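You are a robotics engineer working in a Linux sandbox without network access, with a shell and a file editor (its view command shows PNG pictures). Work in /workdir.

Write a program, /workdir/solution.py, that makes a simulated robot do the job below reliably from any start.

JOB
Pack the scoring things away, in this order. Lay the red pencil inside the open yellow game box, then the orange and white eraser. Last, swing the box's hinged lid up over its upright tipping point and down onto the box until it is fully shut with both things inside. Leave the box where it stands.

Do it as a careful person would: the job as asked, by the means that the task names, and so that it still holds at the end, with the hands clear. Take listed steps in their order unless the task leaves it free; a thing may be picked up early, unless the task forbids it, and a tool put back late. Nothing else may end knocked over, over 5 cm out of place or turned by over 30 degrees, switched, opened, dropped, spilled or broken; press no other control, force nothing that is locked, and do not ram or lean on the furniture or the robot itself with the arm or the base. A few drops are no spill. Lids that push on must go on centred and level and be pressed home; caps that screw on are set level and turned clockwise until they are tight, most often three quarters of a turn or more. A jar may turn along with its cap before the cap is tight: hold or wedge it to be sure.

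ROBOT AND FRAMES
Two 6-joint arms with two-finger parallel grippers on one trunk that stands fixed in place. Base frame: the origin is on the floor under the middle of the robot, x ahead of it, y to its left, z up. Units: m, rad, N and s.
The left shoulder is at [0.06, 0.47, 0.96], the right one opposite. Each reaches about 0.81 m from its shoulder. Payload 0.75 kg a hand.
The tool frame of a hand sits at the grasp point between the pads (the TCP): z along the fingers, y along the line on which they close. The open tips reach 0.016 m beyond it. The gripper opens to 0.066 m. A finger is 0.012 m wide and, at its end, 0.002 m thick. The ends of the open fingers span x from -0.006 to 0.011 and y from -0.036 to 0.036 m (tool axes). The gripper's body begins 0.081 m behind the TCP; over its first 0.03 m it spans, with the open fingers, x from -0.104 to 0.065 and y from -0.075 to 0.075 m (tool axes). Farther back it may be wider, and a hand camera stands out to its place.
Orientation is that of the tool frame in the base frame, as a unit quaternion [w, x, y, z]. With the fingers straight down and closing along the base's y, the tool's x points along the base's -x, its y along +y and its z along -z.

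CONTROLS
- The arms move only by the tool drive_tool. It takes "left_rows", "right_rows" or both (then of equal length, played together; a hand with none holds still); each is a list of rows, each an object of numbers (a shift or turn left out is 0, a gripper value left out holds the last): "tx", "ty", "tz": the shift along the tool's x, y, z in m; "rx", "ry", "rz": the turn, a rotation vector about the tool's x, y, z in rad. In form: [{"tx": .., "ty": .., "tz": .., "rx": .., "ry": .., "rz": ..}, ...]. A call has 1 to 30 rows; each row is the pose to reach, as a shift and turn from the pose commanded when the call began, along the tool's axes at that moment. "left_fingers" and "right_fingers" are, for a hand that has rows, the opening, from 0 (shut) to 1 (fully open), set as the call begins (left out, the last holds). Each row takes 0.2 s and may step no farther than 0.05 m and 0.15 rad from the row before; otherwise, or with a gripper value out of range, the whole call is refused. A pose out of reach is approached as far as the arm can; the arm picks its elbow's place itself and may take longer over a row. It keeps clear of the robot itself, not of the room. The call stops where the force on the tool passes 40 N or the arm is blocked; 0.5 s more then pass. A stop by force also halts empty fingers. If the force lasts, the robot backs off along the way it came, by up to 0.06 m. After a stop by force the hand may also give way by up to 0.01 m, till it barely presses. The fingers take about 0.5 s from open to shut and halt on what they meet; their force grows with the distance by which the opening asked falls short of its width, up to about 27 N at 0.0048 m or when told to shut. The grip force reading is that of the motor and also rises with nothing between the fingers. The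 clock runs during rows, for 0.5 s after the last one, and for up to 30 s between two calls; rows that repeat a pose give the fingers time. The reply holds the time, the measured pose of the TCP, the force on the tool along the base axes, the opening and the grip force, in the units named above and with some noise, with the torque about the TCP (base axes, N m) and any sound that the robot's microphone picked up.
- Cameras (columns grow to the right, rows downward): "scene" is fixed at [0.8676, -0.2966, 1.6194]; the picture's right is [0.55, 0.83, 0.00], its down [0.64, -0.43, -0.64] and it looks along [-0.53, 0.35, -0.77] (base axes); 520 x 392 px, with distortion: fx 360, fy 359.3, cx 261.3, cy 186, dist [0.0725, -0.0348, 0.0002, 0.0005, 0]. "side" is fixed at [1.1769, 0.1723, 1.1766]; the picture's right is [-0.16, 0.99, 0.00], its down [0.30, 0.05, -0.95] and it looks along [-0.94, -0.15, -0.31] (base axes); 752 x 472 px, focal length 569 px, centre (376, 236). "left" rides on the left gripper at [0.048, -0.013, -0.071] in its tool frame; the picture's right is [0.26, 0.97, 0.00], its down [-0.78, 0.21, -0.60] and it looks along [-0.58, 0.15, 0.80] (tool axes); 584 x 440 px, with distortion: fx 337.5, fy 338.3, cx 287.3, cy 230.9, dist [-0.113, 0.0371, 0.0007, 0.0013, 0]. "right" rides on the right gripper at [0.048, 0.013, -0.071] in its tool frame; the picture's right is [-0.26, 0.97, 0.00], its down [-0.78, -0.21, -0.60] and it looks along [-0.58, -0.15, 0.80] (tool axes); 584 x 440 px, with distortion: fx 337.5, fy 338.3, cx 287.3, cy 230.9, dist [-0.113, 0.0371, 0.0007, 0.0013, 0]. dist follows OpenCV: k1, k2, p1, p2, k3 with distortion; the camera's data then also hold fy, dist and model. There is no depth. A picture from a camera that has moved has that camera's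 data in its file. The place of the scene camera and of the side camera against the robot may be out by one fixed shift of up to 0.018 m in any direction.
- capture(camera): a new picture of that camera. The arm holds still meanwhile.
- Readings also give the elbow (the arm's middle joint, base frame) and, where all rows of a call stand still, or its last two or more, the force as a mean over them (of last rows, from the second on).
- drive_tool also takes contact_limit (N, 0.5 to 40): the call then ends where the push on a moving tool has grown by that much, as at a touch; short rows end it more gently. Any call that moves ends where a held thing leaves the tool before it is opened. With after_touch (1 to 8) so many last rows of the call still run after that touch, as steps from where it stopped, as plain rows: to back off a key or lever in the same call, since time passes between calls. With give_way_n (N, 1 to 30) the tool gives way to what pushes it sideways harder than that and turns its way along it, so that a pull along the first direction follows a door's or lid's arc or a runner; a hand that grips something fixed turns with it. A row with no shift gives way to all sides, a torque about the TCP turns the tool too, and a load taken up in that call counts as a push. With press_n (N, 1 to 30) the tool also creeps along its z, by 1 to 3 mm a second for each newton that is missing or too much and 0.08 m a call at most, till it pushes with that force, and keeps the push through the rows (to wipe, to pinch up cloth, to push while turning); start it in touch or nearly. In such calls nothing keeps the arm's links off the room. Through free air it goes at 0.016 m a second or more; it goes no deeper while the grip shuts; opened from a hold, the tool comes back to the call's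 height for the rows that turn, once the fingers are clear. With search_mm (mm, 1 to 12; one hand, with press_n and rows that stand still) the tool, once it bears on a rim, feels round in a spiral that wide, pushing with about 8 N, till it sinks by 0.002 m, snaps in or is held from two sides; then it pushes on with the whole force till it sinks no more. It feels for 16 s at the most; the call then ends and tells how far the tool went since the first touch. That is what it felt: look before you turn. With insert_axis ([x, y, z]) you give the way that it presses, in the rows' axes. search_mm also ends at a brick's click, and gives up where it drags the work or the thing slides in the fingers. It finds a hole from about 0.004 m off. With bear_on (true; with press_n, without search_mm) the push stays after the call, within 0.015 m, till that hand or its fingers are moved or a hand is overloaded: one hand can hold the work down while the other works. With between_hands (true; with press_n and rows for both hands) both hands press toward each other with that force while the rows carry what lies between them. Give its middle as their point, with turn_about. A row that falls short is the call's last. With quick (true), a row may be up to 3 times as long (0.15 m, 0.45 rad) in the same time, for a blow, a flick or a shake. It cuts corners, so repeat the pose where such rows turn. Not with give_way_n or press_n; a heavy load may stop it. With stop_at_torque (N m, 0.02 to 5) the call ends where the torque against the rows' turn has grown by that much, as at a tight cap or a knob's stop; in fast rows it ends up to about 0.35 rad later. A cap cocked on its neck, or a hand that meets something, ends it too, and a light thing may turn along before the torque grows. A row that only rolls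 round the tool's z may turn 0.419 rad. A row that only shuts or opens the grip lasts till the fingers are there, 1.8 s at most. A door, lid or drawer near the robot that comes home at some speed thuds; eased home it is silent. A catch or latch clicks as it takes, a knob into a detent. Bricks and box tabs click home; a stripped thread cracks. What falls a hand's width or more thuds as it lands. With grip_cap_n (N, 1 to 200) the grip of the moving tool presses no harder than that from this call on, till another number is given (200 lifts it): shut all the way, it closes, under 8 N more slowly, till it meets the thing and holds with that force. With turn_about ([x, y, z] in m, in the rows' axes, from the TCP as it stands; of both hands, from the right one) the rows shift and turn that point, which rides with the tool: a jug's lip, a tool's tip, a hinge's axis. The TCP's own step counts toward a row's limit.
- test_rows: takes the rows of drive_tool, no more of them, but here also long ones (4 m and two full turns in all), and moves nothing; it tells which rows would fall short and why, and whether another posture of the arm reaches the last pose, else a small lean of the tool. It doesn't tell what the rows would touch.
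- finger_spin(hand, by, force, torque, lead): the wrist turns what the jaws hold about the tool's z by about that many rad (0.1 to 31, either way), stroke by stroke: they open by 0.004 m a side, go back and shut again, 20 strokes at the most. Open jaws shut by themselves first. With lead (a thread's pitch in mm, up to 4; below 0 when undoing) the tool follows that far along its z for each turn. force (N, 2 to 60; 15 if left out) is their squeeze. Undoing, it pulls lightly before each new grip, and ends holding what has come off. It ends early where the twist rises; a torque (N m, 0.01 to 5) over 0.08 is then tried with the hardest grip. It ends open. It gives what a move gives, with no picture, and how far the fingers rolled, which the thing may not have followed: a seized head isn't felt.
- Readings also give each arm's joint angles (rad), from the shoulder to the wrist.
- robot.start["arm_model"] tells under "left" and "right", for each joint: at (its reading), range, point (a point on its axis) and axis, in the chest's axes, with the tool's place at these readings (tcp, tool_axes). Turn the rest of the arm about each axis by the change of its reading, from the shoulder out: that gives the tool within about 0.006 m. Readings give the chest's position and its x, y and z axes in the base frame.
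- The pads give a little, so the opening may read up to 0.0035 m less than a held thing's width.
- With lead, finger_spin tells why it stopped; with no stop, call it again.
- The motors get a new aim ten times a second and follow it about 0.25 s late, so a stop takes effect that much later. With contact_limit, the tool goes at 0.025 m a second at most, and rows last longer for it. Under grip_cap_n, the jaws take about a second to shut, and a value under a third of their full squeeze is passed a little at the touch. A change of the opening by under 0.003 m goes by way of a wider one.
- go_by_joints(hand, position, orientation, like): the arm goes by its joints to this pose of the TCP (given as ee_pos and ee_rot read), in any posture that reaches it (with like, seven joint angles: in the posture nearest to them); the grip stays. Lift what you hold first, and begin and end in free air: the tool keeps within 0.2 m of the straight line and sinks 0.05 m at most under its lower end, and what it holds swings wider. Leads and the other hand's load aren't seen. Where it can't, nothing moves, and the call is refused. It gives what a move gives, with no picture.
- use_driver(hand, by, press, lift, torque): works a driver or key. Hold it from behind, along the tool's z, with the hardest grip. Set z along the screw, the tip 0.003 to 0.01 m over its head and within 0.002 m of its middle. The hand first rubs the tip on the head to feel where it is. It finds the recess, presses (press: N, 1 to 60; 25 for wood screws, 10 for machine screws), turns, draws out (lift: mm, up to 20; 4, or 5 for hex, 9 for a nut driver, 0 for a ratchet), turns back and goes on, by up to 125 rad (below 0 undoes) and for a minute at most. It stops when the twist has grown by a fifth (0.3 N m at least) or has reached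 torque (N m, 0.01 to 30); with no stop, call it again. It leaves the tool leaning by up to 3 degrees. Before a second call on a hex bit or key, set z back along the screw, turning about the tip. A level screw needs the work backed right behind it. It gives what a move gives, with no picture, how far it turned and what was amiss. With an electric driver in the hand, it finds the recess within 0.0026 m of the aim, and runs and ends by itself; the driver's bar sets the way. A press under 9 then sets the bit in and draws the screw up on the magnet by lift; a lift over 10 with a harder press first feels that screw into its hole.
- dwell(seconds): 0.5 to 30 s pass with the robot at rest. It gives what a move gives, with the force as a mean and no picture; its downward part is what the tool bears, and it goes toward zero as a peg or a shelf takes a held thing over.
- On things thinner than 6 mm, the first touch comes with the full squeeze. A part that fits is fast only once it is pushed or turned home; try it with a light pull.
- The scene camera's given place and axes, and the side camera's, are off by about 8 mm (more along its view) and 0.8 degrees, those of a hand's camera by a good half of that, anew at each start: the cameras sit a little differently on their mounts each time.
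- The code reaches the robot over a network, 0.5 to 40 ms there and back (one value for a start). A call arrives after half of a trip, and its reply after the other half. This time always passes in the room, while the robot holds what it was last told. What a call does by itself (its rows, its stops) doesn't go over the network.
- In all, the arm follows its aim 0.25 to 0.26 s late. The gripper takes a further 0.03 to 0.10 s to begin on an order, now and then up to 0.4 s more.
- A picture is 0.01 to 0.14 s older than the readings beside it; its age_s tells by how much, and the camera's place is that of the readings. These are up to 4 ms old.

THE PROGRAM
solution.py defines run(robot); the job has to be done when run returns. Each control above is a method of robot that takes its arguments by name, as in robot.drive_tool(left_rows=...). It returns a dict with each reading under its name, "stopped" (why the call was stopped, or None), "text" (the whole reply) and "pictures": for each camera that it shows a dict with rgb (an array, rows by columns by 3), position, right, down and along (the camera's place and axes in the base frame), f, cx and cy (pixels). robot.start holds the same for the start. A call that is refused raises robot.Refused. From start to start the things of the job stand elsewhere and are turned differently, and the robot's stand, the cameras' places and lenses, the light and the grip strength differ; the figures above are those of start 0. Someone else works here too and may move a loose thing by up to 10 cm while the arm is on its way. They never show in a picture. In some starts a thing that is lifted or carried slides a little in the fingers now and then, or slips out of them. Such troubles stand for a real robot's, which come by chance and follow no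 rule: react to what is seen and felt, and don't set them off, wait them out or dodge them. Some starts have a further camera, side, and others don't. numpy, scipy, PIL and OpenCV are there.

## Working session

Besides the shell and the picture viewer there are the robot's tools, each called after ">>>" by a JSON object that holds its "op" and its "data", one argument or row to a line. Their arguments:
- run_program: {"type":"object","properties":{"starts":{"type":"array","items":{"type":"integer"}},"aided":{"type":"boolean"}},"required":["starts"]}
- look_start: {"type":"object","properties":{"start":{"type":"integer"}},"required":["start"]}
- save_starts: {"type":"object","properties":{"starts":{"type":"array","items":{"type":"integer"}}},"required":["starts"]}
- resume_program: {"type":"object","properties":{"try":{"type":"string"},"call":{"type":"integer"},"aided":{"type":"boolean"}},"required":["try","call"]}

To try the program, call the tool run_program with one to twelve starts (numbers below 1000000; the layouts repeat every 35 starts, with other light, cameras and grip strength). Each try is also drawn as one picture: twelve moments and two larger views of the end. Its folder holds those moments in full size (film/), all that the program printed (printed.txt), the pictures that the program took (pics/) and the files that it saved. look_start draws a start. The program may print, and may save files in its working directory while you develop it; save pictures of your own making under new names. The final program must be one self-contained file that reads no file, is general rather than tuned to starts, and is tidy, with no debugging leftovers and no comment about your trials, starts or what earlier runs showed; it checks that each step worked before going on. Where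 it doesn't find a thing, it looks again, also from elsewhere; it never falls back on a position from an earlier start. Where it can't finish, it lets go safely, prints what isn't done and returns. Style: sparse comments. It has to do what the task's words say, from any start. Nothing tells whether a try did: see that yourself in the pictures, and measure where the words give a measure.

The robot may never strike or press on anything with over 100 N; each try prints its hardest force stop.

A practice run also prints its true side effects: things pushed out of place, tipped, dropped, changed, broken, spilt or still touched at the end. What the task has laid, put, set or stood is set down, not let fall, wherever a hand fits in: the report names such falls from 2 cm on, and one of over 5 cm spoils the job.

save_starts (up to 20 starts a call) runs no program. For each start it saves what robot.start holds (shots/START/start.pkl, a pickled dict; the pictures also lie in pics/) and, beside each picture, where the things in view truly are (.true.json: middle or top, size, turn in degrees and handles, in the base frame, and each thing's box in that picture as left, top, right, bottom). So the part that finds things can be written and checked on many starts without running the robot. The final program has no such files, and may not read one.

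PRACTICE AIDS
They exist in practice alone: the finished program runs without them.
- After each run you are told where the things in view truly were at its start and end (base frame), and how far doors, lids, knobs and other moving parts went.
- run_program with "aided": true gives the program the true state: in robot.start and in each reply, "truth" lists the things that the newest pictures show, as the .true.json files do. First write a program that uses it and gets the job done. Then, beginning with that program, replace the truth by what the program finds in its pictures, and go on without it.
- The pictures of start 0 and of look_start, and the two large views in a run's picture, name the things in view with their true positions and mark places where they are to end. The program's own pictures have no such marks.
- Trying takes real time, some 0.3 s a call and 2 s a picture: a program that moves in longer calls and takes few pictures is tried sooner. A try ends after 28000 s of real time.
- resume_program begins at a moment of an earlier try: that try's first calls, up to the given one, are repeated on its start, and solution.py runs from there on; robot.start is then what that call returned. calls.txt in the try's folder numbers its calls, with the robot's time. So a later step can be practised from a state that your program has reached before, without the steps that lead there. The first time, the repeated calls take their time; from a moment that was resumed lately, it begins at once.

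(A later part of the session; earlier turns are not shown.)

```bash
cd /workdir; cat src/e_world.py src/f_things.py src/m_arm.py
```

```text
class World:
    """Kalman estimate of the box, its lid, and the errors of the cameras and the arms' joints."""

    SLOTS = {"box": np.arange(4), "scene": np.arange(4, 10), "side": np.arange(10, 16),
             "left": np.arange(16, 28), "right": np.arange(28, 40)}

    def __init__(self, chains):
        self.chains, self.rng = chains, np.random.default_rng(0)
        self.glasses, self.evidence, self.roughness, self.laid = [], {}, 0, {}
        # Daring rises from 0 to 1 while a step finds no room: margins shrink, and faint signs of a glass count for less.
        self.daring = 0.0
        self.x = np.zeros(40)
        self.x[3] = WIDE_OPEN
        fixed = [0.01] * 3 + [0.011] * 3
        arm = [0.02, 0.015, 0.015, 0.05, 0.035, 0.035] + [0.006] * 3 + [0.004] * 3
        self.P = np.diag(np.square([0.015, 0.015, 0.06, 0.04] + 2 * fixed + 2 * arm))
        for side, chain in chains.items():
            # Over the table, the fingertips lie within some millimetres of their reading.
            q = chain.ik(aimed(-UP, [0, 1, 0], [0.45, 0.2 * SIDES[side], TABLE + 0.05]))[0]
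            self.correct(self.tip_slope(side, q), np.zeros(3), 0.005)

    @property
    def box(self):
        return flat(*self.x[:3], TABLE)

    @property
    def lid(self):
        return self.x[3]

    def solids(self):
        return wall_slabs(self.box) + lid_slabs(self.box, self.lid)

    def offsets(self, side):
        return self.x[self.SLOTS[side][:6]]

    def tip_slope(self, side, q):
        along, at = self.chains[side].axes(q)
        J = np.zeros((3, 40))
        J[:, self.SLOTS[side][:6]] = np.cross(along, apply(self.chains[side].fk(q), [0, 0, TIP_Z]) - at).T
        return J

    def correct(self, J, error, sigma):
        gain = self.P @ J.T @ np.linalg.inv(J @ self.P @ J.T + sigma ** 2 * np.eye(len(J)))
        self.x, self.P = self.x + gain @ error, self.P - gain @ J @ self.P

    def loosen(self, shift=0.0, turn=0.0, lid=0.0):
        self.P[:4, :4] += np.diag(np.square([shift, shift, turn, lid]))

    def set_box(self, slots, values, sigmas):
        self.x[slots] = values
        self.P[slots, :] = self.P[:, slots] = 0
        self.P[slots, slots] = np.square(sigmas)

    def camera(self, view, x):
        error = x[self.SLOTS[view.name]]
        if view.name not in SIDES:
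            return nudged(view.given, error)
        fk = self.chains[view.name].fk
        return nudged(fk(view.joints + error[:6]) @ inv(fk(view.joints)) @ view.given, error[6:])

    def observe(self, view, tries=4):
        """Takes in what a picture shows of the box and sets the picture's pose. Returns whether it fits, and its score."""
        def in_box(x):
            return inv(flat(*x[:3], TABLE)) @ self.camera(view, x)

        camera, J = in_box(self.x), np.zeros((7, 40))
        for i in np.r_[0:3, self.SLOTS[view.name]]:
            J[:6, i] = twist_of(inv(camera) @ in_box(self.x + 1e-5 * np.eye(40)[i])) / 1e-5
        J[6, 3] = 1
        noise = [0.009] * 3 + [0.002] * 3 if view.name in SIDES else [0.0015] * 3 + [0.001] * 3
        prior = J @ self.P @ J.T + np.diag(np.square(noise + [0.006]))
        fit = fit_outline(view, camera, self.lid, prior, self.rng, tries)
        good = fit is not None and fit.match > (0.52 if view.name in SIDES else 0.6) and fit.score > 10
        if good:
            gain = self.P @ J.T @ np.linalg.inv(prior)
            self.x, self.P = self.x + gain @ fit.change, self.P - gain @ (prior - fit.spread) @ gain.T
        if self.lid < 0:
            self.correct(J[6:], -self.x[3:4], 0.003)
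        view.T = self.camera(view, self.x)
        return good, max(fit.score, 0) if fit else 0

    def try_out(self, views, slots, guesses, sigmas):
        """Keeps the guess at the box's state that fits the pictures best. Returns whether any fits."""
        x, P = self.x, self.P
        best = 0, x, P
        for guess in guesses:
            self.x, self.P = x.copy(), P.copy()
            self.set_box(slots, guess, sigmas)
            good, scores = np.transpose([self.observe(view, 2) for view in views])
            if good @ scores > 40 and scores.sum() > best[0]:
                best = scores.sum(), self.x, self.P
        _, self.x, self.P = best
        for view in views:
            view.T = self.camera(view, self.x)
        return self.x is not x

    def find_box(self, views):
        for view in views:
            view.T = self.camera(view, self.x)
        return self.try_out(views, [0, 1, 2], box_candidates(views, self.lid, 6), [0.012, 0.012, 0.05])

    def find_lid(self, views):
        return self.try_out(views, [3], np.r_[self.lid, np.linspace(0, WIDE_OPEN, 14)], 0.07)


# size is the whole thing, with room for its uneven ends; paint is its red or orange part.
Kind = namedtuple("Kind", "name size paint orange openings held")
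PENCIL = Kind("pencil", (0.184, 0.008, 0.008), (0.158, 0.0075, 0.007), False, (0.036, 0.024), (0.0025, 0.016))
ERASER = Kind("eraser", (0.078, 0.022, 0.012), (0.04, 0.022, 0.012), True, (0.05, 0.038), (0.008, 0.046))
Sighting = namedtuple("Sighting", "pose score seen")
COARSE, FINE = 0.003, 0.0015


def ground(world, xy):
    return TABLE + FLOOR * (inside_by(np.r_[xy[:2], 0], world.box) > 0)


def sight(world, view, pts, T):
    """How well a camera at T shows each point, from 0 to 1."""
    eye = T[..., None, :3, 3]
    distance = np.linalg.norm(eye - pts, axis=-1)
    px, seen = view.sees(pts, T)
    seen &= ~blocked(eye, pts, [(S, half + 0.004) for S, half in world.solids()] + [STAND])
    border = np.minimum(px, [view.w, view.h] - px).min(-1)
    return seen * ramp(border, -20, 40) * ramp((eye - pts)[..., 2] / distance, 0.1, 0.75) * ramp(distance, 1.3, 0.35)


def level_grid(centre, half, step):
    x, y = (np.arange(-round(h / step), round(h / step) + 1) * step for h in half)
    return np.stack(np.broadcast_arrays(x[:, None], y, 0), -1) + centre


PLACES = level_grid(np.array([0.57, 0, TABLE]), (0.27, 0.6), 0.009)


def background(img, radius):
    return cv2.medianBlur(np.clip(img * 80 + 100, 0, 255).astype(np.uint8), 2 * radius + 1) / np.float32(80) - 1.25


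def mean_over(img, shape):
    kernel = (shape / max(shape.sum(), 1)).astype(np.float32)
    return cv2.filter2D(img.astype(np.float32), -1, kernel, borderType=cv2.BORDER_CONSTANT)


def beside(img, yaw, reach):
    """The greater of a top view's values to the two sides of a line."""
    d = reach * np.array([np.cos(yaw), -np.sin(yaw)])
    return np.maximum(*[cv2.warpAffine(img, np.c_[np.eye(2), k * d], img.shape[::-1], borderMode=cv2.BORDER_REPLICATE)
                        for k in (1, -1)])


def top_view(world, view, pts):
    """A picture's log colours at points on the table, and which of them it shows."""
    px, seen = view.sees(pts)
    solids = wall_slabs(world.box) + [(T, half + 0.002) for T, half in lid_slabs(world.box, world.lid)]
    return lookup(view.log, px), seen & ~blocked(view.T[:3, 3], pts, solids)


def match_paint(world, view, kind, centre, half, step, yaws, count=1):
    """Slides the thing's outline over a top view of the red or orange in a picture."""
    eye, centre = view.T[:3, 3], np.r_[centre[:2], ground(world, centre)]
    distance, pts = np.linalg.norm(eye - centre), level_grid(centre, half, step)
    top, seen = top_view(world, view, pts)
    r, g, b = np.moveaxis(top, -1, 0)
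    redness, cast, shaded = np.where(seen, r - g, 0.1), background(g - b, int(0.03 / step)), distance < 0.2
    excess, full = r - g - background(redness, int(0.045 / step)), 0.26 if kind.orange else 0.26 - 0.1 * min(distance, 1)
    if kind.orange:
        # In the hand's own shadow, orange turns to brown.
        hue = ramp((g - b - np.clip(cast, -0.15, 0)) / np.maximum(r - g, 0.2) + 0.3 * shaded, 0.3, 0.55)
        gain, shine = 1, 0
    else:
        hue = ramp((g - b - cast) / np.maximum(excess, 0.15), 0.9, 0.5)
        # Glare on the lacquer thins its red.
        gain = 1 + ramp(g - 4 - background(g - 4, int(0.03 / step)), -0.5, 0) * ramp(g - b, 0.3, 0.15)
        shine = 0.3 * ramp(np.exp(b) - 20, 190, 230)

    def painted(excess, shape):
        return mean_over(seen * (np.maximum(ramp(excess * gain, 0.06, full) * hue, shine) - 0.3) / 0.7, shape)

    # Printed things have other colours close by; so has the hand's own shadow.
    printed = grown(seen & ((r - g < -0.2) | (g - b < -0.25)), round(0.008 / step)) * (not shaded)
    outer = seen * np.maximum(2.5 * ramp(excess, 0.06, full), 1.5 * printed)
    length, width, height = kind.paint
    patch, blurred = level_grid(centre, [length / 2 + 0.05] * 2, step), round((0.002 + distance * 0.006) / step)
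    shapes = [blocked(eye, patch, [slab(flat(*centre[:2], yaw, centre[2]), [-length / 2, -width / 2, -1e-4],
                                        [length / 2, width / 2, height])]) for yaw in yaws]
    scores = np.array([painted(excess, s) - mean_over(outer, grown(s, blurred + round(0.024 / step)) & ~grown(s, blurred))
                       for s in shapes])
    if not kind.orange:
        # From close by, an unbroken red ridge is the pencil even where it lies on print.
        ridges = np.array([painted(redness + 0.02 - beside(redness, yaw, s.sum() * step / length + blurred), s)
                           for yaw, s in zip(yaws, shapes)])
        doubt = 0.17 * (step == FINE) + 0.6 * ramp(np.linalg.norm(pts - eye, axis=-1), 0.45, 0.8)
        scores = np.maximum(scores, ridges - doubt)
    scores -= 0.05 * np.linalg.norm(pts - centre, axis=-1)
    found = []
    for _ in range(count):
        k, i, j = np.unravel_index(scores.argmax(), scores.shape)
        found.append(Sighting(flat(*pts[i, j, :2], yaws[k], centre[2]), scores[k, i, j], mean_over(seen, shapes[k])[i, j]))
        scores[:, np.linalg.norm(pts - pts[i, j], axis=-1) < 0.6 * kind.size[0]] = -1
    return found


def sightings(world, view, kind, centre=(0.52, 0.0), half=(0.34, 0.64)):
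    """Where a picture shows the thing, best first."""
    found = []
    for rough in match_paint(world, view, kind, centre, half, COARSE, np.arange(0, np.pi, np.pi / 30), 2):
        if rough.score > 0.1:
            yaw = np.arctan2(rough.pose[1, 0], rough.pose[0, 0])
            turns = np.arange(0, np.pi, np.pi / 45) if kind.orange else np.linspace(-0.16, 0.16, 13)
            found += match_paint(world, view, kind, rough.pose[:3, 3], [kind.paint[0] / 2 + 0.05] * 2, FINE, yaw + turns)
    return sorted((s for s in found if s.score > 0.2), key=lambda s: -s.score)


def merged(leads):
    """Sightings of the same place taken together, best first."""
    kept = []
    for s in sorted(leads, key=lambda s: -s.score):
        if all(gap(s.pose, other.pose)[0] > 0.05 for other in kept):
            kept.append(s._replace(score=sum(other.score for other in leads if gap(s.pose, other.pose)[0] <= 0.05)))
    return sorted((s for s in kept if s.score > 0.3), key=lambda s: -s.score)


def glass_evidence(world, view, places):
    """For each place, how far the picture speaks for a tumbler there: an outline that is darker and bluer inside."""
    eye = view.T[:3, 3]
    near = unit((eye - places) * [1, 1, 0])[..., None, :]
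    across = np.cross(UP, near)
    a, s = np.linspace(-1.3, 1.3, 7)[:, None], np.linspace(0.1, 0.9, 5)[:, None]
    arc, waist = np.cos(a) * near + np.sin(a) * across, GLASS_FOOT + s * (GLASS_R - GLASS_FOOT)
    outline = np.concatenate([GLASS_FOOT * arc - GLASS_H / 2 * UP, GLASS_H / 2 * UP - GLASS_R * arc]
                             + [k * waist * across + (s - 0.5) * GLASS_H * UP for k in (1, -1)], -2)
    middle = places[..., None, :] + GLASS_H / 2 * UP
    (outer, seen), (inner, also) = view.sees(middle + 1.13 * outline), view.sees(middle + 0.87 * outline)
    seen &= also & ~blocked(eye, middle + outline, world.solids()[:-1])
    r, _, b = np.moveaxis(lookup(view.log, outer) - lookup(view.log, inner), -1, 0)
    tinted = ramp(r, 0.02, 0.09) * ramp(r - b, 0, 0.04) * ramp(r, 1.1, 0.8)
    return ((tinted - 0.5) * seen).mean(-1) * 2


def note_glasses(world, view):
    """Adds a picture to the evidence; a fixed camera counts once."""
    new = glass_evidence(world, view, PLACES).astype(np.float32)
    new = (2 * cv2.dilate(new, np.ones((3, 3))) + new) / 3
    key = len(world.evidence) if view.name in SIDES else view.name
    old = world.evidence.get(key, new)
    world.evidence[key] = np.where(np.abs(new) > np.abs(old), new, old)
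    total, world.glasses = sum(world.evidence.values()), []
    while total.max() > 0.45 + 0.6 * ramp(world.daring, 0.4, 1):
        world.glasses.append(PLACES.reshape(-1, 3)[total.argmax()])
        total[np.linalg.norm(PLACES - world.glasses[-1], axis=-1) < 0.09] = 0


def note_clutter(world, view):
    """Adds a picture to the map of where the table is not plain."""
    top, seen = top_view(world, view, PLACES)
    rough = np.abs(top - 4 - background(top - 4, 2)).max(-1) > 0.12
    world.roughness = world.roughness + seen * sight(world, view, PLACES, view.T) * np.array([rough, seen])


def clutter_at(world, pts, skip):
    """The share of rough table under each set of points, leaving out a solid; what no picture shows counts as partly rough."""
    rough, weight = world.roughness + np.zeros((2,) + PLACES.shape[:2])
    share = (rough + 0.01) / (weight + 0.05) * (slab_distance(PLACES, skip) > 0.02)
    cell = (pts - PLACES[0, 0])[..., 1::-1] / (PLACES[1, 1] - PLACES[0, 0])[1::-1]
    return lookup(blur(share.astype(np.float32), 2), cell).mean(-1)


class Setback(Exception):
    """A step did not work; it may be tried again."""


class Arm:
    """Moves one arm along joint paths, aiming ahead of its sag and friction."""

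    def __init__(self, robot, readings, world, side):
        self.robot, self.readings, self.world, self.side = robot, readings, world, side
        self.chain, self.plan = world.chains[side], Planner(world, side)
        self.home = np.array([0.3 * SIDES[side], -0.34, 1.585, 0, 1.6, 0])
        self.way, q = np.zeros(6), self.read_joints()
        self.aim = self.chain.fk(q + 0.45 * self.lead(q))

    def get(self, name):
        return self.readings[f"{self.side}_{name}"]

    def read_pose(self):
        w, x, y, z = self.get("ee_rot")
        return pose(Rotation.from_quat([x, y, z, w]).as_matrix(), self.get("ee_pos"))

    def read_joints(self):
        q = self.chain.from_reading(self.get("joint angles"))
        return self.chain.ik(self.read_pose())[0] if q[4] > 0.1 else q

    def joints(self):
        return self.read_joints() + self.world.offsets(self.side)

    def tool(self):
        return self.chain.fk(self.joints())

    def tip_height(self):
        balls = finger_balls(self.get("opening"))
        return (apply(self.tool(), balls[:, :3])[:, 2] - balls[:, 3]).min()

    def lead(self, q):
        load = self.chain.gravity(q)
        friction = np.array([2.6, 7, 8, 3, 3.6, 3.6]) + np.array([0, 1.65, 0, 0, 0, 0]) * load
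        return 1e-3 * (0.9 * friction * self.way - np.array([0, 3.15, 1.9, 11, 3, 0]) * load)

    def send(self, aims, opening=None):
        options = {} if opening is None else {f"{self.side}_fingers": float(min(opening / MAX_GAP, 1))}
        for batch in (aims[i:i + 30] for i in range(0, len(aims), 30)):
            rows = [dict(zip(("tx", "ty", "tz", "rx", "ry", "rz"), map(float, np.r_[D[:3, 3], rotvec(D[:3, :3])])))
                    for D in inv(self.aim) @ np.array(batch)]
            reply = self.robot.drive_tool(**{f"{self.side}_rows": rows}, **options)
            self.readings.update(reply)
            self.aim = batch[-1]
            if reply["stopped"] or gap(self.aim, self.read_pose())[0] > 0.05:
                self.aim = self.read_pose()
                raise Setback(reply["stopped"] or f"the {self.side} arm fell short")

    def follow(self, path, pace=0.012, opening=None):
        """Runs through postures at so many metres a row (one number, or one for each posture)."""
        Q = np.vstack([self.read_joints(), path - self.world.offsets(self.side)])
        shifts = np.linalg.norm(np.diff(self.chain.fk(Q)[:, :3, 3], axis=0), axis=1)
        rows = np.r_[0, np.cumsum(np.maximum(shifts, np.abs(np.diff(Q, axis=0)).max(1) / 3.5) / pace + 1e-9)]
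        speeds = np.r_[1, np.full(int(rows[-1]), 2), 1]
        at = np.cumsum(speeds) / speeds.sum() * rows[-1]
        aims, before = [self.aim], Q[0]
        for q in np.stack([np.interp(at, rows, c) for c in Q.T], 1):
            turned = np.abs(q - before) > 0.0015
            self.way, before = np.where(turned, np.sign(q - before), self.way), np.where(turned, q, before)
            aim = self.chain.fk(q + self.lead(q))
            parts = int(max(np.divide(gap(aims[-1], aim), [0.048, 0.145]))) + 1
            aims += list(between(aims[-1], aim, np.arange(1, parts + 1) / parts))
        self.send(aims[1:] + aims[-1:], opening)

    def line(self, T, pace=0.012):
        self.follow(self.chain.ik(between(self.tool(), T, np.linspace(0, 1, 6)[1:]))[0], pace)

    def route(self, goal, load=NO_LOAD):
        return self.plan.route(self.joints(), goal, self.get("opening"), load)

    def go(self, goal):
        self.take(self.route(goal).path)

    def take(self, path, load=NO_LOAD):
        if path is None:
            raise Setback(f"the {self.side} arm has no free path")
        room = self.plan.room(path, self.get("opening"), load)
        self.follow(path, 0.014 + 0.026 * ramp(np.minimum(room.spare, room.tips - 0.025), 0.005, 0.07))

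    def park(self):
        if travel(self.joints(), self.home) > 0.05:
            self.go(self.home)

    def fingers(self, opening, rows=2):
        self.send([self.aim] * rows, opening)

    def touch_down(self, floor, press=0.0, pull=0.15):
        """Lowers the hand in short steps until it bears on something, then eases off. Returns the height reached."""
        heights, forces = [], []
        while self.tip_height() > floor - 0.014 and len(heights) < 40:
            self.send([shifted(self.aim, -0.002 * UP)] * 2)
            heights.append(self.read_pose()[2, 3])
            forces.append(self.get("ft_force")[2])
            # The joints' friction alone can stall the hand and read as this much.
            if forces[-1] < 7.5:
                continue
            for n, sunk, rise in ((1, 0.0004, 4.5), (2, 0.0015, 3.5), (3, 0.0015, 3.5), (4, 0.0015, 1.5)):
                if len(heights) > n and heights[-n - 1] - heights[-1] < sunk and forces[-1] - forces[-n - 1] > rise + press:
                    height = self.tip_height()
                    self.ease(pull)
                    return height
        raise Setback("the hand met nothing under it")

    def ease(self, pull):
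        """Pulls up with a share of the shoulder's friction; the other joints rest, so the fingertips do not scrape."""
        q, self.way = self.read_joints(), np.array([0, -pull, 0, 0, 0, 0])
        self.send([self.chain.fk(q + self.lead(q))] * 2)
```

```bash
cd /workdir; cat src/g_plan.py
```

```text
Room = namedtuple("Room", "spare tips body load")
Grasp = namedtuple("Grasp", "cost pitch opening path grip place", defaults=[None] * 5)
Place = namedtuple("Place", "cost path spot", defaults=[None] * 2)
Route = namedtuple("Route", "cost path")
Swing = namedtuple("Swing", "cost edge flip steps")
JOINT_REACH = np.array([0.5, 0.45, 0.35, 0.16, 0.2, 0.09])
DOWN, NO_LOAD = np.diag([-1.0, 1, -1]), np.zeros((0, 4))
HOVER, CARRY, RELEASE = 0.034, 0.052, 0.01
BITE, PLAY, RIM_GAP = 0.021, 0.009, 0.007
LONG_WAY = 2.2


def thing_balls(kind, T):
    length, width, height = kind.size
    r = height / 2
    x, y = combinations(np.linspace(-1, 1, int(length / 0.014)) * (length / 2 - r), np.unique([r - width / 2, width / 2 - r]))
    return np.c_[apply(T, np.c_[x, y, 0 * x + r]), 0 * x + r]


def thing_slab(kind, T):
    return slab(T, np.multiply(kind.size, [-0.5, -0.5, 0]), np.multiply(kind.size, [0.5, 0.5, 1]))


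def travel(a, b):
    return np.linalg.norm((b - a) * JOINT_REACH, axis=-1)


def dense(path, step=0.008):
    return np.concatenate([np.linspace(a, b, int(travel(a, b) / step) + 2) for a, b in zip(path, path[1:])])


def cheapest_way(nodes, strain, doubt):
    """Route from the first posture to the second. Links are checked only when needed; doubt favours short ones till then."""
    at = strain(nodes)
    nodes, at = nodes[at < np.inf], at[at < np.inf]
    length = travel(nodes[:, None], nodes)
    cost, tried = length * (1 + doubt * length) * (at[:, None] + at) / 2 + 0.03, np.eye(len(nodes), dtype=bool)
    cost[0, 1] = cost[1, 0] = 0.01
    for left in range(250, -1, -1):
        total, after = dijkstra(cost if left else np.where(tried, cost, np.inf), indices=1, return_predecessors=True)
        if total[0] == np.inf:
            break
        path = [0]
        while path[-1] != 1:
            path.append(after[path[-1]])
        fresh = [(i, j) for i, j in zip(path, path[1:]) if not tried[i, j]]
        fresh = fresh or [(i, j) for i in path for j in path if i < j and not tried[i, j]]
        if not fresh or not left:
            return Route(total[0], dense(nodes[path]))
        for i, j in fresh:
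            cost[i, j] = cost[j, i] = length[i, j] * strain(dense(nodes[[i, j]])).mean() + 0.03
            tried[i, j] = tried[j, i] = True
    return Route(np.inf, None)


def levelled(T, like):
    """The nearest poses that differ from the given one only by a level shift and a turn about the vertical."""
    M = T[:, :3, :3] @ like[:3, :3].T
    yaw = np.arctan2(M[:, 1, 0] - M[:, 0, 1], M[:, 0, 0] + M[:, 1, 1])
    return flat(T[:, 0, 3], T[:, 1, 3], yaw, like[2, 3]) @ pose(like[:3, :3], np.zeros(3))


def standing(R, spot, opening):
    """Tool poses with the lowest edge of the fingertips resting at a spot."""
    balls = finger_balls(opening)
    tip = R @ np.array([PAD_X, 0, TIP_Z])
    lowest = (R[..., 2, :] @ balls[:, :3].T - balls[:, 3]).min(-1)
    return pose(R, spot - np.concatenate([tip[..., :2], lowest[..., None]], -1))


def fork(edge, flip, angle, dip, veer, radius, bite=BITE, carry=0.0, out=0.0):
    """Pose in the box's frame, and opening, of fingers that lie loosely astride a side edge of the lid.

    carry 1 puts the edge on the finger inside the lid, -1 on the one outside; out draws the fingers back.
    """
    L = lid_frame(angle)
    radial, normal, inward = L[..., :3, 0], L[..., :3, 2], np.array([0, -edge, 0])
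    z = np.stack(np.broadcast_arrays(np.sin(veer) * np.cos(dip), -edge * np.cos(veer) * np.cos(dip), -np.sin(dip)), -1)
    slant = np.arctan2((z * normal).sum(-1), z @ inward)
    opening = (2 * PLAY + BITE * np.abs(np.tan(slant))) / np.cos(slant)
    deep = bite + opening / 2 * np.abs(np.sin(slant))
    across = (bite - BITE / 2) * np.tan(slant) + carry * PLAY
    tips = (L[..., :3, 3] + np.asarray(radius)[..., None] * radial + (deep - BOX_W / 2)[..., None] * inward
            + across[..., None] * normal)
    back = TIP_Z + out * (deep + opening / 2 * np.abs(np.sin(slant)) + 0.02) / (z @ inward)
    return aimed(z, flip * np.cross(radial, z), tips - back[..., None] * z), opening


def lowest_angle(dip, veer, radius, bite=BITE):
    """The lid's angle when the finger under it is just clear of the tray's rim."""
    from_tip = (bite + 0.012 * np.abs(np.sin(veer))) / (np.cos(dip) * np.cos(veer))
    thickness = (0.0024 + 0.37 * from_tip) * np.hypot(1, np.tan(dip) / np.cos(veer))
    return (RIM_GAP + thickness + BOX_H - HINGE_Z) / radius


def let_down(edge, flip, dip, veer, radius):
    """Poses of the fingers as they ease the lid down onto the rim and draw out from under it."""
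    bite, out = np.r_[np.linspace(BITE, 0, 5), 0, 0], np.r_[np.zeros(5), 0.3, 0.6]
    return fork(edge, flip, lowest_angle(dip, veer, radius, bite), dip, veer, radius, bite, 1, out)[0]


class Planner:
    """Chooses postures and paths for one arm. Costs are infinite for what does not fit."""

    def __init__(self, world, side):
        self.world, self.side, self.chain = world, side, world.chains[side]

    def room(self, Q, opening, load=NO_LOAD, margin=0.008, lid=None, grace=0.0):
        """For each posture: the room to spare, the least heights of the fingers (or load) and of the rest, the load's mean height."""
        world = self.world
        T, elbow, wrist = self.chain.links(Q)
        tips, body = np.r_[finger_balls(opening), load], body_balls(self.side, opening)
        limbs, thick = limb_balls(self.chain, elbow, wrist)
        pts = np.concatenate([apply(T, np.r_[tips, body][:, :3]), limbs], -2)
        radii, n = np.r_[tips[:, 3], body[:, 3], thick], len(tips)
        margins = np.r_[np.full(n, margin), 0.005 + 0.07 * np.linalg.norm(body[:, :3], axis=1), 0 * thick + 0.015]
        margins = margins * (1 - 0.8 * world.daring) - grace * (1 - 0.5 * world.daring)
        solids = lid_slabs(world.box, world.lid if lid is None else lid) + [STAND]
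        solids += [thing_slab(kind, T) for kind, T in world.laid.items()]
        d = np.min([wall_distance(pts, world.box)] + [slab_distance(pts, solid) for solid in solids], 0)
        for glass in world.glasses:
            d = np.minimum(d, post_distance(pts, glass, GLASS_R + 0.01 - 0.012 * world.daring, TABLE + GLASS_H + 0.003))
        height = pts[..., 2] - TABLE
        d[:, n:] = np.minimum(d[:, n:], height[:, n:])
        d[:, :-10] = np.minimum(d[:, :-10], post_distance(pts[:, :-10], self.chain.shoulder, 0.07, 1.02))
        own = np.linalg.norm(pts[:, n:-12, None] - limbs[:, None, 1:], axis=-1).min(-1)
        d[:, n:-12] = np.minimum(d[:, n:-12], own - 0.015)
        height -= radii
        return Room((d - radii - margins).min(1), height[:, :n].min(1), height[:, n:].min(1),
                    height[:, n - max(len(load), 1):n].mean(1))

    def rate(self, T, opening, **options):
        """Joints for tool poses, and a cost for tight room, joints near their ends and a low hand."""
        Q, slack = self.chain.ik(T)
        cost, ok = np.full(slack.shape, np.inf), slack > 0.08
        if ok.any():
            room = self.room(Q[ok], opening, **options)
            strain = ramp(room.spare, 0.025, 0) ** 2 + ramp(slack[ok], 0.35, 0.08) ** 2 + ramp(room.body, 0.11, 0.02) / 2
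            cost[ok] = np.where(room.spare > 0, strain, np.inf)
        return Q, cost

    def rate_lines(self, T, opening, **options):
        """As rate, for short runs of poses along the last axis."""
        Q, cost = self.rate(T, opening, **options)
        return Q, np.where(np.abs(np.diff(Q, axis=-2)).max((-1, -2)) < 0.45, cost.max(-1), np.inf)

    def route(self, start, goal, opening, load=NO_LOAD, lid=None):
        """Joint path between two postures: high with an empty hand, low with a load."""
        given, rng = self.room(np.array([start, goal]), opening, load, lid=lid), self.world.rng
        least_spare, least_height = min(0, given.spare.min() - 0.002), min(0.024, given.tips.min() - 0.002)

        def strain(Q):
            room = self.room(Q, opening, load, lid=lid)
            height = (np.abs(room.tips - CARRY) + room.load - room.tips) / 0.02 if len(load) else 3 * ramp(room.tips, 0.13, 0.02)
            height += 3 * ramp(room.body, 0.12, 0.04) + 8 * ramp(room.spare, 0.025, -0.005) ** 2
            return np.where((room.spare > least_spare) & (room.tips > least_height), 1 + height, np.inf)

        ends = self.chain.fk(np.array([start, goal]))
        raised = np.concatenate([shifted(ends, h * UP) for h in (0.03, 0.06, 0.1, 0.15)])
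        for spread, doubt in ((0.05, 0), (0.1, 2), (0.16, 8), (0.22, 25)):
            share = np.clip(rng.uniform(-0.3, 1.3, (300, 1)), 0, 1)
            noise = rng.normal(size=(300, 6)) * spread * rng.random((300, 1))
            T = nudged(self.chain.fk(start + share * (goal - start)), noise * [2, 2, 2, 0, 0, 0])
            noise[:, 5] = np.abs(noise[:, 5]) * 2 if spread > 0.1 or not len(load) else noise[:, 5] / 8
            if len(load):
                T[::2] = levelled(T[::2], ends[1])
            Q, slack = self.chain.ik(np.r_[raised, shifted(T, noise[:, 3:])])
            found = cheapest_way(np.r_[[start, goal], Q[slack > 0.08]], strain, doubt)
            if found.cost < np.inf:
                break
        return found

    def vantage(self, view, now, targets, weights, reach, eyes):
        """Posture from which the hand's camera sees most of the weighted targets, away from these eyes, and its merit."""
        rng, n, weights = self.world.rng, 3000, weights / weights.sum()
        mount = inv(self.chain.fk(view.joints)) @ view.given
        focus = targets[rng.choice(len(targets), (n, 3), p=weights)].mean(1)
        turn, rise = rng.uniform(0, 2 * np.pi, n), rng.uniform(0.5, 1.5, n)
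        ray = np.c_[np.cos(turn) * np.cos(rise), np.sin(turn) * np.cos(rise), -np.sin(rise)]
        cameras = aimed(ray, rng.normal(size=(n, 3)), focus - ray * rng.uniform(*reach, (n, 1)))
        cameras = nudged(cameras, np.array([-0.2, 0, 0, 0, 0, 0]))
        Q, cost = self.rate(cameras @ inv(mount), MAX_GAP, margin=0.03)
        cost += 2 * ramp((cameras @ inv(mount))[:, 2, 3] - TABLE, 0.14, 0.06) + 0.5 * travel(now, Q)
        cost += 2 * ramp((cameras @ inv(mount))[:, 2, 2], -0.5, -0.1)
        cost += sum(2 * ramp(np.linalg.norm(cameras[:, :3, 3] - eye, axis=1), 0.2, 0.05) for eye in eyes)
        Q, cameras, cost = Q[cost < np.inf], cameras[cost < np.inf], cost[cost < np.inf]
        if not len(Q):
            return None, -np.inf
        merit = sight(self.world, view, targets, cameras) @ weights - 0.15 * cost
        return Q[merit.argmax()], merit.max()

    def grasps(self, kind, thing, lid=None):
        """Ways to pinch a lying thing, best first; each path runs from the grip up to the hover.

        Fingers that are set askew turn the thing as they close.
        """
        pitches, rolls, spots, found = np.linspace(-0.87, 0.87, 11), [0, 0.17, -0.17], [0] if kind.orange else [0, 0.025, -0.025], []
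        if self.world.daring:
            pitches, rolls = np.linspace(-1.05, 1.05, 13), rolls + [0.3, -0.3]
            spots += [0.015, -0.015] if kind.orange else [0.055, -0.055]
        for askew in (0, 0.3, 0.6, 0.8):
            back, turn, along, pitch, roll, slant = combinations([0, np.pi], np.unique([askew, -askew]), spots, pitches, rolls, [0, 1])
            R = thing[:3, :3] @ axis_rot(2, back + turn) @ axis_rot(0, roll) @ axis_rot(1, pitch) @ DOWN
            way = np.where(slant[:, None], R[:, :, 2] / R[:, 2:, 2], UP)
            bias = 0.8 * pitch ** 2 + 3 * np.abs(roll) + 14 * np.abs(along) + 0.1 * slant + 2 * askew + 4 * askew ** 2
            for narrow, across in enumerate(kind.openings[:1 + (askew < 0.5)]):
                opening = min((across + 0.016 * np.sin(askew)) / np.cos(askew), MAX_GAP)
                G = standing(R, thing[:3, 3] + along[:, None] * thing[:3, 0], opening)
                T = shifted(G[:, None], way[:, None] * np.linspace(0, HOVER, 4)[:, None])
                Q, cost = self.rate_lines(T, opening, lid=lid)
                cost += bias + 0.4 * narrow
                grips = inv(G) @ pose(thing[:3, :3] @ axis_rot(2, back + turn), thing[:3, 3])
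                found += [Grasp(cost[i], pitch[i], opening, Q[i], grips[i]) for i in np.flatnonzero(cost < np.inf)]
        return sorted(found, key=lambda grasp: grasp.cost)

    def tray_places(self, kind, grip, roll=0.0, lid=None):
        """Spots in the tray for a thing held so and rolled about its length, with the paths up from them and their costs."""
        x, y, yaw = combinations(np.linspace(0.04, 0.24, 9), np.linspace(-0.066, 0.066, 7), np.arange(0, 2 * np.pi, np.pi / 12))
        spots = self.world.box @ flat(x, y, yaw, FLOOR)
        pts = apply(spots, thing_balls(kind, np.eye(4))[:, :3])
        free = np.min([inside_by(pts, self.world.box).min(1)]
                      + [slab_distance(pts, thing_slab(other, T)).min(1) - 0.006 for other, T in self.world.laid.items()], 0)
        spots, free, opening = spots[free > 0.022], free[free > 0.022], kind.size[1] + RELEASE
        G = standing(spots[:, :3, :3] @ axis_rot(0, roll) @ grip[:3, :3].T, spots[:, :3, 3], opening)
        G[:, :2, 3] += (spots - G @ grip)[:, :2, 3]
        T = shifted(G[:, None], np.linspace(0, CARRY - FLOOR, 3)[:, None] * UP)
        Q, cost = self.rate_lines(T, opening, load=thing_balls(kind, grip), lid=lid)
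        return spots, Q, cost + 1.5 * ramp(free, 0.05, 0.02) + 2 * abs(roll)

    def crowding(self, kind, spots, later):
        """How much harder the thing, at each spot, makes it for this arm to lay a later one."""
        options = [self.tray_places(later, inv(standing(axis_rot(1, pitch) @ DOWN, np.zeros(3), 0)), lid=WIDE_OPEN)
                   for pitch in (0.45, -0.45)]
        places, cost = options[0][0], np.minimum(options[0][2], options[1][2])
        if cost.min() == np.inf:
            return 0
        pts = apply(places[cost < np.inf], thing_balls(later, np.eye(4))[:, :3])
        extra = cost[cost < np.inf] - cost.min()
        return np.array([extra[slab_distance(pts, thing_slab(kind, T)).min(1) > 0.04].min(initial=2.5) for T in spots])

    def place(self, kind, grip, now, lid=None, later=None):
        """Where in the tray to lay the held thing, leaving room for a later one; the path runs from there up."""
        best, crowding = Place(np.inf), None
        for roll in np.array([0, 1, -1, 2, -2]) * (0.2 if kind.orange else 0.3):
            if best.cost < 1.2 + 3 * abs(roll):
                break
            spots, Q, cost = self.tray_places(kind, grip, roll, lid)
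            if crowding is None:
                crowding = sum(Planner(self.world, side).crowding(kind, spots, later) for side in SIDES if later)
            cost += travel(now, Q[:, -1]) + 0.7 * crowding
            if cost.min(initial=np.inf) < best.cost:
                best = Place(cost.min(), Q[cost.argmin()], spots[cost.argmin()])
        return best

    def table_places(self, kind, thing, grip, now):
        """Spots on the table to move the thing to, with the paths up from them and their costs."""
        world, origin, steps = self.world, thing[:3, 3], np.arange(-0.27, 0.28, 0.03)
        x, y, yaw = combinations(origin[0] + steps, origin[1] + steps, np.arange(0, 2 * np.pi, np.pi / 6))
        spots = flat(x, y, yaw, TABLE)
        # However the table's edge runs, a spot lies no nearer to it than the box or the origin does.
        known = np.r_[apply(world.box, [edge[0] for edge in ring(0, BOX_L, BOX_W / 2, 0)]), [origin]]
        inward = axis_rot(2, np.linspace(-0.8, 0.8, 9))[:, :, 0].T
        ok = (spots[:, :3, 3] @ inward > (known @ inward).min(0) - 0.005).all(1)
        pts = apply(spots, thing_balls(kind, np.eye(4))[:, :3])
        ok &= inside_by(pts, world.box).max(1) < -0.025
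        spots, clutter = spots[ok], clutter_at(world, pts[ok], thing_slab(kind, thing))
        T = shifted((spots @ inv(grip))[:, None], np.linspace(0, CARRY, 3)[:, None] * UP)
        Q, cost = self.rate_lines(T, kind.size[1] + RELEASE, load=thing_balls(kind, grip))
        return spots, Q, cost + 9 * clutter + 6 * np.linalg.norm(spots[:, :3, 3] - origin, axis=1) + travel(now, Q[:, -1])

    def aside(self, kind, thing, grip, now):
        """A spot on the table from where one of the arms can take the thing to the wide open box."""
        spots, Q, cost = self.table_places(kind, thing, grip, now)
        spots, Q, cost = spots[cost < np.inf], Q[cost < np.inf], cost[cost < np.inf]
        planners, best = [Planner(self.world, side) for side in SIDES], Place(np.inf)
        if not len(spots):
            return best
        upright = [standing(spots[:, :3, :3] @ axis_rot(2, back) @ DOWN, spots[:, :3, 3], 0) for back in (0, np.pi)]
        rank = cost + np.min([p.rate(T, kind.openings[0], margin=0.02, lid=WIDE_OPEN)[1] for p in planners for T in upright], 0).clip(0, 3)
        for _ in range(10):
            i = rank.argmin()
            if rank[i] + 1 >= best.cost:
                break
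            total = cost[i] + min(p.transfer(kind, spots[i], now, WIDE_OPEN).cost for p in planners)
            if total < best.cost and self.route(now, Q[i, -1], kind.size[1], thing_balls(kind, grip)).cost < LONG_WAY:
                best = Place(total, Q[i], spots[i])
            rank += 1.5 * (np.linalg.norm(spots[:, :3, 3] - spots[i, :3, 3], axis=1) < 0.05)
            rank[i] = np.inf
        return best

    def distinct_grasps(self, kind, thing, lid):
        """The best grasp of each pitch, best first."""
        return sorted({g.pitch: g for g in self.grasps(kind, thing, lid)[::-1]}.values(), key=lambda g: g.cost)

    def transfer(self, kind, thing, now, lid):
        """The best grasp that also lets this arm lay the thing in the tray; its cost counts both."""
        best = Grasp(np.inf)
        for grasp in self.distinct_grasps(kind, thing, lid):
            if grasp.cost < best.cost - 0.6:
                place = self.place(kind, grasp.grip, grasp.path[-1], lid)
                cost = grasp.cost + place.cost + 0.3 * travel(now, grasp.path[-1])
                if cost < best.cost:
                    best = grasp._replace(cost=cost, place=place)
        if best.place and lid < LEANING:
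            load = thing_balls(kind, best.grip)
            if self.route(best.path[-1], best.place.path[-1], kind.size[1], load, lid).cost > LONG_WAY:
                return Grasp(np.inf)
        return best

    def detour(self, kind, thing):
        """A grasp by which this arm can set the thing aside for a second go."""
        best = Grasp(np.inf)
        for grasp in self.distinct_grasps(kind, thing, None)[:7]:
            if grasp.cost + 4 < best.cost:
                place = self.aside(kind, thing, grasp.grip, grasp.path[-1])
                best = min(best, grasp._replace(cost=grasp.cost + place.cost, place=place), key=lambda g: g.cost)
        return best

    def swing(self, start, end):
        """The best way to lead the lid between two angles (end 0: down to the rim); steps hold angle, dip, veer, radius."""
        shapes = np.array(combinations(np.radians([20, 28, 36, 44]), np.radians(range(-42, 43, 14)), [0.12, 0.16, 0.2, 0.24]))
        dip, veer, radius = shapes
        near = (np.abs(shapes[:, :, None] - shapes[:, None]) < np.array([0.15, 0.25, 0.045])[:, None, None]).all(0)
        bias = 0.3 * (dip - 0.6) ** 2 + 0.5 * veer ** 2 + 3 * np.abs(radius - 0.21)
        angles, best = np.linspace(start, end or 0.1, int(abs(start - end) / 0.2) + 2), Swing(np.inf, 0, 0, None)
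        for edge, flip in zip(*combinations([1, -1], [1, -1])):
            total, before, trail = None, None, []
            for i, angle in enumerate(angles):
                last = i == len(angles) - 1
                at = lowest_angle(*shapes) + PLAY / radius if last and not end else angle + 0 * dip
                Q, cost = self.rate_fork(edge, flip, at, shapes, i == 0 or last)
                if last and not end:
                    leaving = self.world.box @ let_down(edge, flip, *shapes[:, :, None])[:, ::2]
                    cost = np.maximum(cost, self.rate_lines(leaving, 0.04, margin=-1, lid=0, grace=0.003)[1])
                    cost += 1.5 * (0.24 - radius) / 0.04
                cost += bias
                if i:
                    step = travel(before[:, None], Q)
                    sums = total[:, None] + np.where(near & (step < 0.16), 60 * step ** 2, np.inf)
                    trail.append(sums.argmin(0))
                    cost += sums.min(0)
                total, before = cost, Q
                if total.min() == np.inf:
                    break
            if total.min() / len(angles) < best.cost:
                chosen = [total.argmin()]
                for choice in trail[::-1]:
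                    chosen.append(choice[chosen[-1]])
                steps = np.c_[angles, shapes.T[chosen[::-1]]]
                steps[-1, 0] = end or lowest_angle(*steps[-1, 1:])
                best = Swing(total.min() / len(angles), edge, flip, steps)
        return best

    def rate_fork(self, edge, flip, angles, shapes, entry):
        """Rates the fingers astride the lid, wherever it lies between them, and on entry also their way in."""
        poses, openings = fork(edge, flip, angles[:, None], *shapes[:, :, None], out=np.array([0, 0.5, 1] if entry else [0, 0]))
        Q, cost = self.chain.ik(self.world.box @ poses[:, 0])[0], np.full(len(angles), np.inf)
        groups = np.c_[np.ceil(openings[:, 0] / 0.004) * 0.004, np.round(angles / 0.01) * 0.01]
        for opening, angle in np.unique(groups[groups[:, 0] < 0.06], axis=0):
            pick = (groups == [opening, angle]).all(1)
            cost[pick] = self.rate_lines(self.world.box @ poses[pick], opening, margin=0.003, lid=angle)[1]
        return Q, cost

    def press(self, now):
        """Path up from a spot near the front of the shut lid, for the closed fingertips."""
        x, y, yaw, pitch = combinations([0.17, 0.22, 0.26], [-0.07, 0, 0.07], np.arange(0, 2 * np.pi, np.pi / 6), np.linspace(-0.6, 0.6, 7))
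        G = standing(axis_rot(2, yaw) @ axis_rot(1, pitch) @ DOWN, apply(self.world.box, np.c_[x, y, 0 * x + HINGE_Z]), 0)
        Q, cost = self.rate_lines(shifted(G[:, None], np.linspace(0.012, 0.06, 4)[:, None] * UP), 0, lid=0)
        cost += pitch ** 2 + 8 * (0.26 - x) + 2 * np.abs(y) + 0.5 * travel(now, Q[:, -1])
        return Place(cost.min(), Q[cost.argmin()], G[cost.argmin()])
```

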